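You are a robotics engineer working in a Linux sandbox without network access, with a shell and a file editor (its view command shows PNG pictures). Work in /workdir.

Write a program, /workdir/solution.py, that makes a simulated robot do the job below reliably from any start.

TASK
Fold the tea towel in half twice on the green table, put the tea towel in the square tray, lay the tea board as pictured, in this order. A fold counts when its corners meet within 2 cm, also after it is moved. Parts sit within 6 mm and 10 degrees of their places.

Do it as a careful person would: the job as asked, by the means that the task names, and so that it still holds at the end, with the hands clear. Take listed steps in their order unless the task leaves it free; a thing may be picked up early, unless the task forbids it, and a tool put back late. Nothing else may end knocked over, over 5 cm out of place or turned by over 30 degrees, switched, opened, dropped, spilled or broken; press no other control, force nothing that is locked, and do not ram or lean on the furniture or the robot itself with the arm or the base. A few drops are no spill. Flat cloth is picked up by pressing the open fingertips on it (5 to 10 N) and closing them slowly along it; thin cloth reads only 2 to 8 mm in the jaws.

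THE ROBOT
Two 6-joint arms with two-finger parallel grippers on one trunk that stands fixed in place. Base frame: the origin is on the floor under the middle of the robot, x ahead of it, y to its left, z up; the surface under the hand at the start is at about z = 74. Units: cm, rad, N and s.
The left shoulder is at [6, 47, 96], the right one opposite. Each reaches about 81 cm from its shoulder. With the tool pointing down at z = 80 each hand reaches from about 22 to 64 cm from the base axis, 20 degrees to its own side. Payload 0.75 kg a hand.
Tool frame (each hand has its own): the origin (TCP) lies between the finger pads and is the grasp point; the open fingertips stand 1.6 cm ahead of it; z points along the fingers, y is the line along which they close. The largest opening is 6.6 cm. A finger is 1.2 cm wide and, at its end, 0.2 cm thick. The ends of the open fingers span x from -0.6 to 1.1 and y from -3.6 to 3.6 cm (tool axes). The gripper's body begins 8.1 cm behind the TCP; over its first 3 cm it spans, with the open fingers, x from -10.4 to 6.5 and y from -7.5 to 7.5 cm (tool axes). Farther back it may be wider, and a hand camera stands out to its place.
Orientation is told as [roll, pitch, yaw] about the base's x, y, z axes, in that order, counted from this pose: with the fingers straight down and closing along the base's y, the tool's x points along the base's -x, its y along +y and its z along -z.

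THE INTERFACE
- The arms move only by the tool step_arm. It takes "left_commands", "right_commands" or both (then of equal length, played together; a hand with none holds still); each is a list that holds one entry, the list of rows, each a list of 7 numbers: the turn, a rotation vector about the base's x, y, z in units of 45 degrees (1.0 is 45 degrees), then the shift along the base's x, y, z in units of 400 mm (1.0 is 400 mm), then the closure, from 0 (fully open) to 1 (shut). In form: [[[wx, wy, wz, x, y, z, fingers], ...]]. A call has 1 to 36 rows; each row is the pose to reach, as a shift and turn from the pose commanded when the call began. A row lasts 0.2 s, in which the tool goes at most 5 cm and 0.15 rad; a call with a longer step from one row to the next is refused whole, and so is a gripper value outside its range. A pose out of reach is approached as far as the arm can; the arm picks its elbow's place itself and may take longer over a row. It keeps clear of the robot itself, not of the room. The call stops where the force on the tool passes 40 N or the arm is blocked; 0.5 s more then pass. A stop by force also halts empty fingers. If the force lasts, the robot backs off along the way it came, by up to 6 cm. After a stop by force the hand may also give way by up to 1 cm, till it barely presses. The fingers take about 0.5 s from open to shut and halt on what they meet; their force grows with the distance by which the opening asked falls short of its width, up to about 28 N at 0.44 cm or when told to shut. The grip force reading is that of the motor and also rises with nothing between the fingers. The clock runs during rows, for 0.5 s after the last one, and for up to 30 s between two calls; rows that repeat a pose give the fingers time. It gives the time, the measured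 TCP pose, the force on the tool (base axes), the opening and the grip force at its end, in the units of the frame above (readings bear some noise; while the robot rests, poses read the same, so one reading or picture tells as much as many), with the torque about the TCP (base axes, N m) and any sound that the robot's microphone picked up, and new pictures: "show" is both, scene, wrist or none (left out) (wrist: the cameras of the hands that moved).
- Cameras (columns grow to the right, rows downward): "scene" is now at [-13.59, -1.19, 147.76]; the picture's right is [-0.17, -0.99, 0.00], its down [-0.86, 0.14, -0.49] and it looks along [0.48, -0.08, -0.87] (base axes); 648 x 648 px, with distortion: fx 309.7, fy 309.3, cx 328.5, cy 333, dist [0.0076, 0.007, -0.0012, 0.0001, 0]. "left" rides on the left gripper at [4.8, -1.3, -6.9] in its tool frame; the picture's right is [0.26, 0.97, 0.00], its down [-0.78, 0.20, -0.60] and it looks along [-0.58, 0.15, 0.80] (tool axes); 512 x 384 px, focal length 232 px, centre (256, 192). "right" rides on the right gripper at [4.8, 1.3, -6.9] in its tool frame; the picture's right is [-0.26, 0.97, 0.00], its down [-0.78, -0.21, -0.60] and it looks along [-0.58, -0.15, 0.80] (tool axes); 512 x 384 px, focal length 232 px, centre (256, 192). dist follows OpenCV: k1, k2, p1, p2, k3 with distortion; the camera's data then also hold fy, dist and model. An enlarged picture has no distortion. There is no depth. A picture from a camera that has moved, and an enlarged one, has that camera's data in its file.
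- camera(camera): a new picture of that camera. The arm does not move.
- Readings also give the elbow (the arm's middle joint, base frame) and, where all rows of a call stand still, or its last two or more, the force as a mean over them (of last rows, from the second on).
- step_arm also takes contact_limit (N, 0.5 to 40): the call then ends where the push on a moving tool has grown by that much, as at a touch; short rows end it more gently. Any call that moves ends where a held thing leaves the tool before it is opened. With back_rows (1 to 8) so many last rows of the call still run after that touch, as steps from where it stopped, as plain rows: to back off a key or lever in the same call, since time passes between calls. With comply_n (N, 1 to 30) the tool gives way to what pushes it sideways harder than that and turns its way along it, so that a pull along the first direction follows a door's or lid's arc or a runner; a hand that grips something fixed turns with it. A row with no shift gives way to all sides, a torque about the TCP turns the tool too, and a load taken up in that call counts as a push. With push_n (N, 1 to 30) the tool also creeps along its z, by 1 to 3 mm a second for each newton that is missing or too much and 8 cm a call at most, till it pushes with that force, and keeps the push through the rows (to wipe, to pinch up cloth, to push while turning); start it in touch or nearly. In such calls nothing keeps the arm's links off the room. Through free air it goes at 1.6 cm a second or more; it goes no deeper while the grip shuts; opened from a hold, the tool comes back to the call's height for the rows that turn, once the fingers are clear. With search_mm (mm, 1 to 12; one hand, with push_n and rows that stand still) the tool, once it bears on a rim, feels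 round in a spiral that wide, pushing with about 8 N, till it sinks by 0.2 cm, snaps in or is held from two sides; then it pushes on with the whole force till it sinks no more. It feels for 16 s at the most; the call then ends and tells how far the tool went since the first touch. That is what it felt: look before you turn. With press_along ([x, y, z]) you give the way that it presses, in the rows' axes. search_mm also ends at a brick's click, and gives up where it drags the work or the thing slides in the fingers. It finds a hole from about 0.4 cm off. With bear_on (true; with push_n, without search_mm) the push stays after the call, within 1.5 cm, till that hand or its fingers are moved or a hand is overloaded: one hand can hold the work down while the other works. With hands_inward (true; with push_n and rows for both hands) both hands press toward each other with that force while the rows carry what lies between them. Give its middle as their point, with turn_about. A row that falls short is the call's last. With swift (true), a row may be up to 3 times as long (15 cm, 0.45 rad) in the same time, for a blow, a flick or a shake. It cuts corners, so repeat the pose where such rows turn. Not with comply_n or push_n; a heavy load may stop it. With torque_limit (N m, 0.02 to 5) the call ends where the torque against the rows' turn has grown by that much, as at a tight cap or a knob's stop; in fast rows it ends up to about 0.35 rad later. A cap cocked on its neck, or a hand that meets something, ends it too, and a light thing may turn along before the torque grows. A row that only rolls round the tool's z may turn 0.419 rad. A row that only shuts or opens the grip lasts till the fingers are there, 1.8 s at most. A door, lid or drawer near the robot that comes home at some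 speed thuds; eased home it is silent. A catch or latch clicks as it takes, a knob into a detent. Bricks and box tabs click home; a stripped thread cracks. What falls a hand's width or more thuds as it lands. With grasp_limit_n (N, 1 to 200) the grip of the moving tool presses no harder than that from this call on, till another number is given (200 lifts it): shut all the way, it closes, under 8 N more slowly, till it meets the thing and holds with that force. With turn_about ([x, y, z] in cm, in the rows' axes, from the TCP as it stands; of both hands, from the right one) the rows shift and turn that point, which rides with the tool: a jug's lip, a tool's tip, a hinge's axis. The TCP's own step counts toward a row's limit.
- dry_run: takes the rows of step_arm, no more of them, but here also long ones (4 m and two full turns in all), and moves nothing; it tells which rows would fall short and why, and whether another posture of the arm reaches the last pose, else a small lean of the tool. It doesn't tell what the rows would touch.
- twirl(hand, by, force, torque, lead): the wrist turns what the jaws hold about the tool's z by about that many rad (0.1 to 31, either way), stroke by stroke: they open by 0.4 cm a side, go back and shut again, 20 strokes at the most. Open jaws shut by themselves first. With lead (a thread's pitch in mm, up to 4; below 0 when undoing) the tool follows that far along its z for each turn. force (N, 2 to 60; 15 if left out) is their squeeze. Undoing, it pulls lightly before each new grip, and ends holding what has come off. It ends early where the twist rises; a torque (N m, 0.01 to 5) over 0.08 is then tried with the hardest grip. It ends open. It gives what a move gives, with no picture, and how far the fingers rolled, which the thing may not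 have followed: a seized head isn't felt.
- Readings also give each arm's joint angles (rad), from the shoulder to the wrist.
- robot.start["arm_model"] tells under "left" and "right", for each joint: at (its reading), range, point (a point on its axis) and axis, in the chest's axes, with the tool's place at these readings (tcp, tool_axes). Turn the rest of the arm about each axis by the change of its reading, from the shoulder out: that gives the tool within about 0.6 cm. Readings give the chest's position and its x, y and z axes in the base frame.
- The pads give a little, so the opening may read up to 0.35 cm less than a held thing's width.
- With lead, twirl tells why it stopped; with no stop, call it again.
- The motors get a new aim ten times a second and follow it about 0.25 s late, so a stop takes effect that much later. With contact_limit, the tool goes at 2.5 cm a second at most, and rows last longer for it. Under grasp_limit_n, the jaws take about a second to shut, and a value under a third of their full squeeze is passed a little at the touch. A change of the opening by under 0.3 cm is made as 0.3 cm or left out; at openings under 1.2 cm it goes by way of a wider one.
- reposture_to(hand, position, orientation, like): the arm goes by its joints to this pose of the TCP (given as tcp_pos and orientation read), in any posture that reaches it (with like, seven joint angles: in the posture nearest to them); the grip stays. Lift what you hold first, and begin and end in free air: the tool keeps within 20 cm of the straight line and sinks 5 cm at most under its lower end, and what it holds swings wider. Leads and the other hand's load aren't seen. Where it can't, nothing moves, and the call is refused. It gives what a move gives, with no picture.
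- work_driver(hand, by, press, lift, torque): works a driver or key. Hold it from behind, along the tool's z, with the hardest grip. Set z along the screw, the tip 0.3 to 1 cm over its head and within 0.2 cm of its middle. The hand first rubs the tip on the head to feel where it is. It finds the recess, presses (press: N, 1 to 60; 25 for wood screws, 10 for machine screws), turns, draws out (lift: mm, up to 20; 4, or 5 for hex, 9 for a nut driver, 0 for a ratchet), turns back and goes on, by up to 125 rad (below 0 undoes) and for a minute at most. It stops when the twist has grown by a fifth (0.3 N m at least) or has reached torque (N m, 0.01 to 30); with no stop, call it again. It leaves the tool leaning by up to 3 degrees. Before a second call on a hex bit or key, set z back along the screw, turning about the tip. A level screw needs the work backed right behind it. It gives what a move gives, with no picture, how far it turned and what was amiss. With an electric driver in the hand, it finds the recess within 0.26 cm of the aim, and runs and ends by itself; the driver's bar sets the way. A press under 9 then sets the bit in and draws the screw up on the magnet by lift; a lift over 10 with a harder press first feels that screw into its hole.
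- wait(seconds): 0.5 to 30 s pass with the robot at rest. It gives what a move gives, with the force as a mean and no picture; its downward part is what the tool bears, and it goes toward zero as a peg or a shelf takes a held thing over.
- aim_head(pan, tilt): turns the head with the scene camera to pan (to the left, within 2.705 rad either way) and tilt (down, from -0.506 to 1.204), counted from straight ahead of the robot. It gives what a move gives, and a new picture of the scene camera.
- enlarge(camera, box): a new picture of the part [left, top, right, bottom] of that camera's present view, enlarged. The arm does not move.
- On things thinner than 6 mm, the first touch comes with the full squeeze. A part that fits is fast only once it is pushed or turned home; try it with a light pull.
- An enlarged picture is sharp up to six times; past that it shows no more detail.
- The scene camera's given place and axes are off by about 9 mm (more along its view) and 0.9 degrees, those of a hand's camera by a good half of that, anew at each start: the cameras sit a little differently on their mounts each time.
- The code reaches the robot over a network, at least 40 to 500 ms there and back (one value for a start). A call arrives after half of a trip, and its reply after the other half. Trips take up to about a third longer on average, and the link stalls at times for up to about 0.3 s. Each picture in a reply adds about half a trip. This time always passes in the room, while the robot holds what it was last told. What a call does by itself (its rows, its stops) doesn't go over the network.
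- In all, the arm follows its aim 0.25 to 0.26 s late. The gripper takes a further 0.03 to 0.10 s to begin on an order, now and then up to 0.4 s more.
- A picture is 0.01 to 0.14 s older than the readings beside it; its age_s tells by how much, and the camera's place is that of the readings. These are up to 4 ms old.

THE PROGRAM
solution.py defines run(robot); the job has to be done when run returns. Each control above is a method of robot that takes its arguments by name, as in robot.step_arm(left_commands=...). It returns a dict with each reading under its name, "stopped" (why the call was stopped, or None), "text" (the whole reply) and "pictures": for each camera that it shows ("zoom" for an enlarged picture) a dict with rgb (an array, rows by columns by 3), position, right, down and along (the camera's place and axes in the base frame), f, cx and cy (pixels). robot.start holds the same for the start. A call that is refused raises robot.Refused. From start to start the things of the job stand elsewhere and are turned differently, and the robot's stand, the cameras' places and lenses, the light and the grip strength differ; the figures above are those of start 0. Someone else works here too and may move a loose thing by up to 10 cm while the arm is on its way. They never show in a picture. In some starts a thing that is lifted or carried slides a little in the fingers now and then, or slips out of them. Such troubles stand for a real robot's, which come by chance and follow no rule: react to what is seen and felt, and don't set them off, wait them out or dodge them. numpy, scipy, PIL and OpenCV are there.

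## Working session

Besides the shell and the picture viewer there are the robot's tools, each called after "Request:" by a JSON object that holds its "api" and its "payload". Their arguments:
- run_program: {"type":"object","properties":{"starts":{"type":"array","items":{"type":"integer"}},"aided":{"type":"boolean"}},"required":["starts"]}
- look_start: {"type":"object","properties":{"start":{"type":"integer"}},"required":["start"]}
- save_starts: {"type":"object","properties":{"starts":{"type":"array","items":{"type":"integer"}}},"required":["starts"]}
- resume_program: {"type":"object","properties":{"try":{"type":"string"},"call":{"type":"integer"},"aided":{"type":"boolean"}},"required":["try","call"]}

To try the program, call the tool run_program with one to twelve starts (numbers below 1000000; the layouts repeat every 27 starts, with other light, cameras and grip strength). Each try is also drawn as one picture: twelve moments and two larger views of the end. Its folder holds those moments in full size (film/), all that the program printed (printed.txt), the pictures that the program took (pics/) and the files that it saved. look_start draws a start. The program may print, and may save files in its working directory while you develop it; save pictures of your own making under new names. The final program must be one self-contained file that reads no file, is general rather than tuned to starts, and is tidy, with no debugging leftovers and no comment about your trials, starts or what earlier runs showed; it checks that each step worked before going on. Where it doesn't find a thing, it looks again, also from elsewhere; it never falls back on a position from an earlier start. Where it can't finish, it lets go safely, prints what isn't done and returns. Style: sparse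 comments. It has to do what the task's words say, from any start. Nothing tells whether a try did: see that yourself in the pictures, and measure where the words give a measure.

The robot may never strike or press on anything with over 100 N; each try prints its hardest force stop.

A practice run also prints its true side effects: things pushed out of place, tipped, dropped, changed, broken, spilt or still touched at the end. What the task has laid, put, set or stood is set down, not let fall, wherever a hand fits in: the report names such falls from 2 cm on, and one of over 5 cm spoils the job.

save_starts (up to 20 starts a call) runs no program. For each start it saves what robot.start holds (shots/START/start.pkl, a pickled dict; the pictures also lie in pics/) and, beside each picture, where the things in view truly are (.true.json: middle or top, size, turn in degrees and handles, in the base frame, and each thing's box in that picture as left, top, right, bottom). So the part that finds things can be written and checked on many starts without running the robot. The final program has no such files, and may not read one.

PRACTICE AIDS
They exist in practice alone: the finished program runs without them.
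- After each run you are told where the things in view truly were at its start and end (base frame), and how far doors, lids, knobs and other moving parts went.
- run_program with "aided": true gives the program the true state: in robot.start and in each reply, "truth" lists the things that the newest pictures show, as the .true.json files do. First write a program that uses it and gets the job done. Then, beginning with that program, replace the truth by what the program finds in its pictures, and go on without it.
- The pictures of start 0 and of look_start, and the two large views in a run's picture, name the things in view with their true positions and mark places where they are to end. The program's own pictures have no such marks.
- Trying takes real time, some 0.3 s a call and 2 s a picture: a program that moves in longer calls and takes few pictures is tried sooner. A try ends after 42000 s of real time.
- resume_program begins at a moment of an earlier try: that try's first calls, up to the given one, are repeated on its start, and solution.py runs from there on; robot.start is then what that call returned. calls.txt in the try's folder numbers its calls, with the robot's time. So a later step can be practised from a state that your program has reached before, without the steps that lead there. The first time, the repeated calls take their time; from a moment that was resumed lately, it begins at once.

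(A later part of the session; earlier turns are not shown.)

```bash
cd /workdir; wc -l src/*.py
```

```text
   462 src/a_core.py
   195 src/b_board.py
   129 src/c_things.py
   175 src/d_scene.py
   133 src/e_porter.py
   325 src/f_hands.py
   212 src/g_cloth.py
   772 src/h_folder.py
    41 src/i_main.py
  2444 total
```

```bash
cd /workdir; cat src/a_core.py
```

```text
"""Fold the tea towel twice, put it in the tray, then lay the tea board. Units: cm, rad, N."""
from dataclasses import dataclass, replace
from functools import cache, cached_property
from itertools import islice, permutations, product

import cv2
import numpy as np
from scipy import ndimage
from scipy.optimize import least_squares
from scipy.sparse import coo_matrix
from scipy.sparse.csgraph import dijkstra
from scipy.spatial.distance import cdist
from scipy.spatial.transform import Rotation

TABLE = 74.0
HANDS = ("left", "right")
SHOULDER = {"left": np.array([6.0, 47.0, 96.0]), "right": np.array([6.0, -47.0, 96.0])}
UPPER_ARM, FOREARM, HAND_LENGTH = 30.585, 30.0, 20.0
TIP = 1.6
JAW = 6.6
UP = np.array([0.0, 0.0, 1.0])
FINGERS_DOWN = np.diag([-1.0, 1.0, -1.0])
FLANGE = np.array([[0.0, 0.0, 1.0], [0.0, 1.0, 0.0], [-1.0, 0.0, 0.0]])
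WORK_AREA = (16.0, -70.0), (90.0, 56.0)
PARK = {"left": np.array([30.0, 45.0, 104.0]), "right": np.array([26.0, -52.0, 104.0])}


class Trouble(Exception):
    """A step did not work out."""


# ---------------------------------------------------------------- geometry

def norm(v):
    return np.linalg.norm(v, axis=-1)


def unit(v):
    return v / np.maximum(norm(v), 1e-9)[..., None]


def wrap(angle):
    return (angle + np.pi) % (2 * np.pi) - np.pi


def heading(angle):
    return np.stack([np.cos(angle), np.sin(angle)], -1)


def angle_of(v):
    return np.arctan2(v[..., 1], v[..., 0])


def at(xy, z):
    xy = np.asarray(xy, float)[..., :2]
    return np.concatenate([xy, np.broadcast_to(z, xy.shape[:-1])[..., None]], -1)


def turn(vector):
    return cv2.Rodrigues(np.array(vector, float))[0]


def turn_vector(matrix):
    return Rotation.from_matrix(matrix).as_rotvec()


def rx(a):
    return turn([a, 0, 0])


def ry(a):
    return turn([0, a, 0])


def rz(a):
    return turn([0, 0, a])


def tool(yaw, lean=0.0, toward=0.0):
    """Tool axes: turned by yaw about the vertical, then the fingers leant toward a heading."""
    return turn([lean * np.sin(toward), -lean * np.cos(toward), 0]) @ rz(yaw) @ FINGERS_DOWN


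def bearing(hand, point):
    return angle_of(np.asarray(point)[:2] - SHOULDER[hand][:2])


def lean_and_yaw(hand, position, axes):
    """Split tool axes into a lean vector and a yaw on the branch that the wrist can roll to."""
    side = np.cross(-UP, axes[:, 2])
    lean = unit(side) * np.arctan2(norm(side), -axes[2, 2])
    yaw = angle_of((turn(-lean) @ axes @ FINGERS_DOWN)[:, 0])
    q = inverse(hand, position, axes)
    middle = q[0] - 0.3 * q[5]
    return np.append(lean[:2], middle + wrap(yaw - middle))


def forward(hand, q):
    waist = rz(q[0])
    forearm = waist @ ry(q[1] + q[2] - np.pi / 2)
    wrist = SHOULDER[hand] + UPPER_ARM * (waist @ ry(q[1]))[:, 2] + FOREARM * forearm[:, 0]
    axes = forearm @ rx(q[3]) @ ry(q[4]) @ rx(q[5]) @ FLANGE
    return wrist + HAND_LENGTH * axes[:, 2], axes


def inverse(hand, position, axes):
    wrist = position - HAND_LENGTH * axes[:, 2] - SHOULDER[hand]
    waist = angle_of(wrist)
    cosine = (wrist @ wrist - UPPER_ARM ** 2 - FOREARM ** 2) / (2 * UPPER_ARM * FOREARM)
    elbow = np.arccos(np.clip(cosine, -1, 1))
    shoulder = (np.arctan2(norm(wrist[:2]), wrist[2])
                - np.arctan2(FOREARM * np.sin(elbow), UPPER_ARM + FOREARM * np.cos(elbow)))
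    m = (rz(waist) @ ry(shoulder + elbow - np.pi / 2)).T @ axes @ FLANGE.T
    return np.array([waist, shoulder, elbow, np.arctan2(m[1, 0], -m[2, 0]),
                     np.arccos(np.clip(m[0, 0], -1, 1)), np.arctan2(m[0, 1], m[0, 2])])


# An arm's errors: six encoder offsets, turn and shift of its camera, shift and tilt of its base, the shoulder's sag.
ARM_SPREAD = np.r_[0.012, 0.008, 0.008, 0.04, 0.03, 0.05, [0.007] * 3, [0.4] * 3, 0.45, 0.25, 0.12, 0.003, 0.003, 0.001]
ARM_USUAL = np.r_[np.zeros(17), 0.0015]


def joint_errors(q, errors):
    moment = np.sin(q[1]) + 0.7 * np.sin(q[1] + q[2]) + 0.2 * np.sin(q[1] + q[2] + q[4])
    return errors[:6] + [0, errors[17] * moment, 0, 0, 0, 0]


def true_pose(hand, position, axes, errors):
    q = inverse(hand, position, axes)
    position, axes = forward(hand, q + joint_errors(q, errors))
    tilt = turn([errors[15], errors[16], 0])
    return SHOULDER[hand] + errors[12:15] + tilt @ (position - SHOULDER[hand]), tilt @ axes


def nominal_pose(hand, position, axes, errors):
    tilt = turn([errors[15], errors[16], 0]).T
    q = inverse(hand, SHOULDER[hand] + tilt @ (position - SHOULDER[hand] - errors[12:15]), tilt @ axes)
    return forward(hand, q - joint_errors(q, errors))


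def friction(q):
    """How far each joint trails its aim while it slides."""
    return np.array([0.0027, 0.0128 + 0.0116 * abs(np.sin(q[1])), 0.008, 0.0015, 0.004, 0.0026])


def sag(q):
    return np.array([0.0, 0.03 * np.sin(q[1]), 0.0, 0.0, 0.0, 0.0])


def within_limits(aims):
    """Split the steps of all hands where one is too long for a row."""
    split = {hand: rows[:1] for hand, rows in aims.items()}
    for k in range(len(next(iter(aims.values()))) - 1):
        steps = {hand: (rows[k + 1][0] - rows[k][0], turn_vector(rows[k + 1][1] @ rows[k][1].T))
                 for hand, rows in aims.items()}
        count = 1 + int(max(max(norm(shift) / 4.9, norm(spin) / 0.147) for shift, spin in steps.values()))
        for hand, (shift, spin) in steps.items():
            position, axes, _ = aims[hand][k]
            split[hand] += [(position + part * shift, turn(part * spin) @ axes, aims[hand][k + 1][2])
                            for part in np.arange(1, count + 1) / count]
    return split


def strain(hand, position, axes, twist=1.0):
    """How near a pose is to the arm's limits: 0 is easy, above 1 is out of reach."""
    q = inverse(hand, position, axes)
    stretch = norm(position - HAND_LENGTH * axes[:, 2] - SHOULDER[hand])
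    return max(0.0, (stretch - 55) / 4.3, (21 - stretch) / 4, (q[1] - 1.25) / 0.14, (abs(q[3]) - twist) / 0.6,
               (q[4] - 1.8) / 0.27, (0.45 - q[4]) / 0.25, (abs(q[5]) - 2.0 - 0.2 * twist) / 0.6)


def lean_to_reach(hand, point, stretch=58.0):
    """The least outward lean that brings the TCP to a point."""
    toward = bearing(hand, point)
    for lean in np.arange(0, 1.3, 0.02):
        if norm(point - HAND_LENGTH * tool(0, lean, toward)[:, 2] - SHOULDER[hand]) < stretch:
            break
    return lean


def reaching(hand, point, yaw):
    return tool(yaw, lean_to_reach(hand, point), bearing(hand, point))


# ---------------------------------------------------------------- pictures

class View:
    """A picture with its pinhole camera; axes holds right, down and along as columns."""

    def __init__(self, rgb, f, centre, position, axes, green=None):
        self.rgb, self.f, self.centre = rgb, f, np.asarray(centre, float)
        self.position, self.axes, self.green = position, axes, green

    @classmethod
    def of(cls, picture):
        u, _, v = np.linalg.svd(np.stack([picture[k] for k in ("right", "down", "along")], 1))
        return cls(picture["rgb"], picture["f"], [picture["cx"] - 0.5, picture["cy"] - 0.5],
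                   np.array(picture["position"], float), u @ v)

    def placed(self, position, axes, green=None):
        return View(self.rgb, self.f, self.centre, position, axes, green)

    def table_colour(self):
        colours = Grid(*WORK_AREA, 0.5).rectify(self, self.rgb, TABLE).reshape(-1, 3).astype(np.float32)
        red, green, blue = colours.T
        return np.median(colours[(2 * green > 1.06 * (red + blue)) & (green > 0.95 * red) & (green > 40)], 0) + 2

    @cached_property
    def levels(self):
        """Log colours, with the green table at zero."""
        return np.log((cv2.GaussianBlur(self.rgb.astype(np.float32), (0, 0), 1.0) + 2) / self.green)

    @cached_property
    def tones(self):
        light = self.levels[..., 1]
        red, blue = self.levels[..., 0] - light, self.levels[..., 2] - light
        grey = (red > 0.06) & (red < 0.3) & (blue > -0.08) & (blue < 0.3)
        clay = (red > 0.4) & (red + blue > 0.33)
        cloth = (red + blue > 0.12) & (red < 0.26) & (blue > 0.0)
        masks = {"green": np.hypot(red, blue) < 0.085, "clay": clay, "dark clay": clay & (light < -1.45),
                 "wood": (blue < -0.25) & (np.abs(red + blue) < 0.2), "white": grey & (light > -0.45),
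                 "steel": grey | ((light < -1.2) & (red < 0.4) & (blue > -0.1)), "cloth": cloth,
                 "blue": cloth & (blue > 0.125), "navy": cloth & (blue > 0.33), "lit": light > -0.4,
                 "seen": self.rgb.max(-1) > 0}
        return {name: mask.astype(np.float32) for name, mask in masks.items()}

    def project(self, points):
        local = (points - self.position) @ self.axes
        return self.centre + self.f * local[..., :2] / np.maximum(local[..., 2:], 0.1)

    def ray(self, pixels):
        return at((np.asarray(pixels) - self.centre) / self.f, 1.0) @ self.axes.T

    def on_plane(self, pixels, z):
        rays = self.ray(pixels)
        return self.position + rays * ((z - self.position[2]) / np.minimum(rays[..., 2:], -1e-3))

    def pixels_per_cm(self, points):
        return self.f / np.maximum((points - self.position) @ self.axes[:, 2], 0.1)

    def inside(self, pixels, margin=1):
        return np.all((pixels >= margin) & (pixels < np.array(self.rgb.shape[1::-1]) - 1 - margin), -1)


def sample(image, pixels):
    pixels = np.asarray(pixels, np.float32)
    return cv2.remap(image, pixels[..., 0], pixels[..., 1], cv2.INTER_LINEAR)


def disc(radius):
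    size = 2 * int(round(radius)) + 1
    return cv2.getStructuringElement(cv2.MORPH_ELLIPSE, (size, size))


def grown(mask, radius):
    return cv2.dilate(np.uint8(mask), disc(radius)) > 0


def shrunk(mask, radius):
    return cv2.erode(np.uint8(mask), disc(radius)) > 0


class Grid:
    """A patch of a level plane as an array: rows along x, columns along y."""

    def __init__(self, low, high, step):
        self.low, self.step = np.asarray(low, float), step
        axes = [np.arange(a, b, step) for a, b in zip(low, high)]
        self.xy = np.stack(np.meshgrid(*axes, indexing="ij"), -1)
        self.shape = self.xy.shape[:2]

    def rectify(self, view, image, z):
        return sample(image, view.project(at(self.xy, z)))

    def read(self, image, xy):
        index = (np.asarray(xy)[..., :2] - self.low) / self.step
        flat = ndimage.map_coordinates(image, index.reshape(-1, 2).T, order=1)
        return flat.reshape(index.shape[:-1])

    def index(self, xy):
        index = np.round((np.asarray(xy)[..., :2] - self.low) / self.step).astype(int)
        return tuple(np.moveaxis(np.clip(index, 0, np.array(self.shape) - 1), -1, 0))

    def distance_to(self, mask):
        return cv2.distanceTransform(np.uint8(~mask), cv2.DIST_L2, cv2.DIST_MASK_PRECISE).clip(0, 1e3) * self.step

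    def outline(self, mask):
        return self.low + self.step * cv2.convexHull(np.argwhere(mask).astype(np.int32))[:, 0]

    def peak(self, image):
        return self.xy[np.unravel_index(np.argmax(image), self.shape)]

    def ring_mean(self, image, inner, outer):
        n = int(outer / self.step) + 1
        radius = np.hypot(*np.mgrid[-n:n + 1, -n:n + 1]) * self.step
        kernel = ((radius >= inner) & (radius <= outer)).astype(np.float32)
        return cv2.filter2D(image.astype(np.float32), -1, kernel / kernel.sum(), borderType=cv2.BORDER_CONSTANT)


# ---------------------------------------------------------------- the robot

class Rig:
    """The robot in true coordinates: readings and commands pass through the calibration."""

    def __init__(self, robot):
        self.robot, self.reading = robot, robot.start
        self.errors = {hand: ARM_USUAL for hand in HANDS}
        self.head_errors = np.zeros(6)
        self.closure = {hand: 0.0 for hand in HANDS}
        self.aim = {hand: self.joints(hand) - sag(self.joints(hand)) for hand in HANDS}
        self.lens = {name: View.of(picture) for name, picture in robot.start["pictures"].items()}
        self.green = {name: view.table_colour() for name, view in self.lens.items()}
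        self.mount = {}
        for hand in HANDS:
            position, axes = self.read_pose(hand)
            self.mount[hand] = (axes.T @ (self.lens[hand].position - position), axes.T @ self.lens[hand].axes)

    def read_pose(self, hand):
        axes = Rotation.from_euler("xyz", self.reading[hand + "_orientation"]).as_matrix() @ FINGERS_DOWN
        return np.array(self.reading[hand + "_tcp_pos"]), axes

    def pose(self, hand):
        return true_pose(hand, *self.read_pose(hand), self.errors[hand])

    def position(self, hand):
        return self.pose(hand)[0]

    def axes(self, hand):
        return self.pose(hand)[1]

    def opening(self, hand):
        return self.reading[hand + "_opening"]

    def true_camera(self, camera, view, errors=None):
        """Where a camera really is, given the place that came with its picture."""
        if camera == "scene":
            errors = self.head_errors if errors is None else errors
            return view.position + errors[3:], turn(errors[:3]) @ view.axes
        errors = self.errors[camera] if errors is None else errors
        offset, turned = self.mount[camera]
        axes = view.axes @ turned.T
        position, axes = true_pose(camera, view.position - axes @ offset, axes, errors)
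        return position + axes @ (offset + errors[9:12]), axes @ turned @ turn(errors[6:9])

    def calibrated(self, camera, view):
        return view.placed(*self.true_camera(camera, view), self.green[camera])

    def camera_now(self, camera):
        lens = self.lens[camera]
        if camera != "scene":
            position, axes = self.read_pose(camera)
            lens = lens.placed(position + axes @ self.mount[camera][0], axes @ self.mount[camera][1])
        return self.calibrated(camera, lens)

    def aim_head(self, pan, tilt):
        self.reading = self.robot.aim_head(pan=pan, tilt=tilt)
        self.lens["scene"] = View.of(self.reading["pictures"]["scene"])

    def raw_look(self, camera, points, margin=0.0):
        """A picture enlarged on some points, with a margin in cm round them."""
        lens = self.camera_now(camera)
        size = np.array(lens.rgb.shape[1::-1])
        points = np.reshape(points, (-1, 3))
        pixels, pad = lens.project(points), margin * lens.pixels_per_cm(points)[:, None]
        low, high = (pixels - pad).min(0), (pixels + pad).max(0)
        box = size * np.clip(np.max((high - low) / size), 1 / 6, 1)
        if box[0] > 0.9 * size[0] and camera != "scene":
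            return View.of(self.robot.camera(camera=camera)["pictures"][camera])
        corner = np.clip((low + high - box) / 2, 0, size - box)
        reply = self.robot.enlarge(camera=camera, box=[int(v) for v in (*corner, *(corner + box))])
        return View.of(reply["pictures"]["zoom"])

    def look(self, camera, points, margin=0.0):
        return self.calibrated(camera, self.raw_look(camera, points, margin))

    def raw_panorama(self):
        """The whole work area as one sharp picture of the scene camera."""
        tiles = [self.raw_look("scene", at([[21, y + 19], [21, y - 19], [96, y]], TABLE), 2) for y in (-44, -6, 32)]
        f = max(tile.f for tile in tiles)
        lows = [-tile.centre * f / tile.f for tile in tiles]
        highs = [low + np.array(tile.rgb.shape[1::-1]) * f / tile.f for low, tile in zip(lows, tiles)]
        origin = np.min(lows, 0)
        size = tuple((np.max(highs, 0) - origin).astype(int).tolist())
        canvas = np.zeros((size[1], size[0], 3), np.uint8)
        for tile, low in zip(tiles, lows):
            affine = np.c_[np.eye(2) * f / tile.f, low - origin]
            covered = cv2.warpAffine(np.full(tile.rgb.shape[:2], 255, np.uint8), affine, size) == 255
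            canvas[covered] = cv2.warpAffine(tile.rgb, affine, size)[covered]
        return View(canvas, f, -origin, tiles[0].position, tiles[0].axes)

    def joints(self, hand):
        return inverse(hand, *self.read_pose(hand))

    def play(self, tracks, **options):
        """Run rows of true (position, axes, closure) for one or both hands; tells why it stopped."""
        before = {hand: self.joints(hand) for hand in tracks}
        aims, ends = {}, {}
        for hand, rows in tracks.items():
            q = before[hand]
            slack = np.clip(q - sag(q) - self.aim[hand], -friction(q), friction(q))
            aims[hand] = [(*forward(hand, q - slack - sag(q)), self.closure[hand])]
            for position, axes, closure in rows:
                last, q = q, inverse(hand, *nominal_pose(hand, position, axes, self.errors[hand]))
                slack = np.clip(slack - 8 * wrap(q - last), -friction(q), friction(q))
                aims[hand].append((*forward(hand, q - slack - sag(q)), closure))
            ends[hand] = q, slack
        stopped = self.send(within_limits(aims), options)
        for hand in tracks:
            q, (end, slack) = self.joints(hand), ends[hand]
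            slid = (np.abs(q - before[hand]) > 0.004) & (np.abs(slack) >= friction(end)) | ("push_n" in options)
            self.aim[hand] = q - sag(q) - np.clip(slack + ~slid * (q - end), -friction(q), friction(q))
        return stopped

    def send(self, aims, options):
        for first in range(0, len(next(iter(aims.values()))) - 1, 36):
            commands = {}
            for hand, rows in aims.items():
                (position, axes, _), *rows = rows[first:first + 37]
                commands[hand + "_commands"] = [[
                    [*(turn_vector(a @ axes.T) / (np.pi / 4)).tolist(), *((p - position) / 40).tolist(),
                     float(np.clip(closure, 0, 1))] for p, a, closure in rows]]
                self.closure[hand] = rows[-1][2]
            self.reading = self.robot.step_arm(**commands, **options)
            if self.reading["stopped"]:
                return self.reading["stopped"]
        return None

    def move(self, goals, speed=4.2, spin=0.125, rows=1, **options):
        """Go through waypoints (position, axes, opening) in straight lines; None keeps a value."""
        state = {}
        for hand in goals:
            position, axes = self.pose(hand)
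            state[hand] = np.r_[position, lean_and_yaw(hand, position, axes), self.closure[hand]]
        tracks = {hand: [] for hand in goals}
        for waypoints in zip(*goals.values()):
            ends = {}
            for hand, (position, axes, opening) in zip(goals, waypoints):
                end = ends[hand] = state[hand].copy()
                if position is not None:
                    end[:3] = position
                if axes is not None:
                    end[3:6] = lean_and_yaw(hand, end[:3], axes)
                if opening is not None:
                    end[6] = 1 - opening / JAW
            count = int(np.ceil(max(rows, *(max(norm((ends[h] - state[h])[:3]) / speed,
                                                norm((ends[h] - state[h])[3:6]) / spin) for h in goals))))
            for hand in goals:
                for s in np.linspace(state[hand], ends[hand], count + 1)[1:]:
                    tracks[hand].append((s[:3], turn([s[3], s[4], 0]) @ tool(s[5]), s[6]))
            state = ends
        return self.play(tracks, **options)

    def go(self, hand, position=None, axes=None, opening=None, **options):
        return self.move({hand: [(position, axes, opening)]}, **options)

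    def park(self, hands=HANDS):
        goals = {}
        for hand in hands:
            position = self.position(hand)
            raised = at(position, max(position[2], 92))
            goals[hand] = [(raised, None, None), (PARK[hand], tool(bearing(hand, PARK[hand])), JAW)]
        self.move(goals)
```

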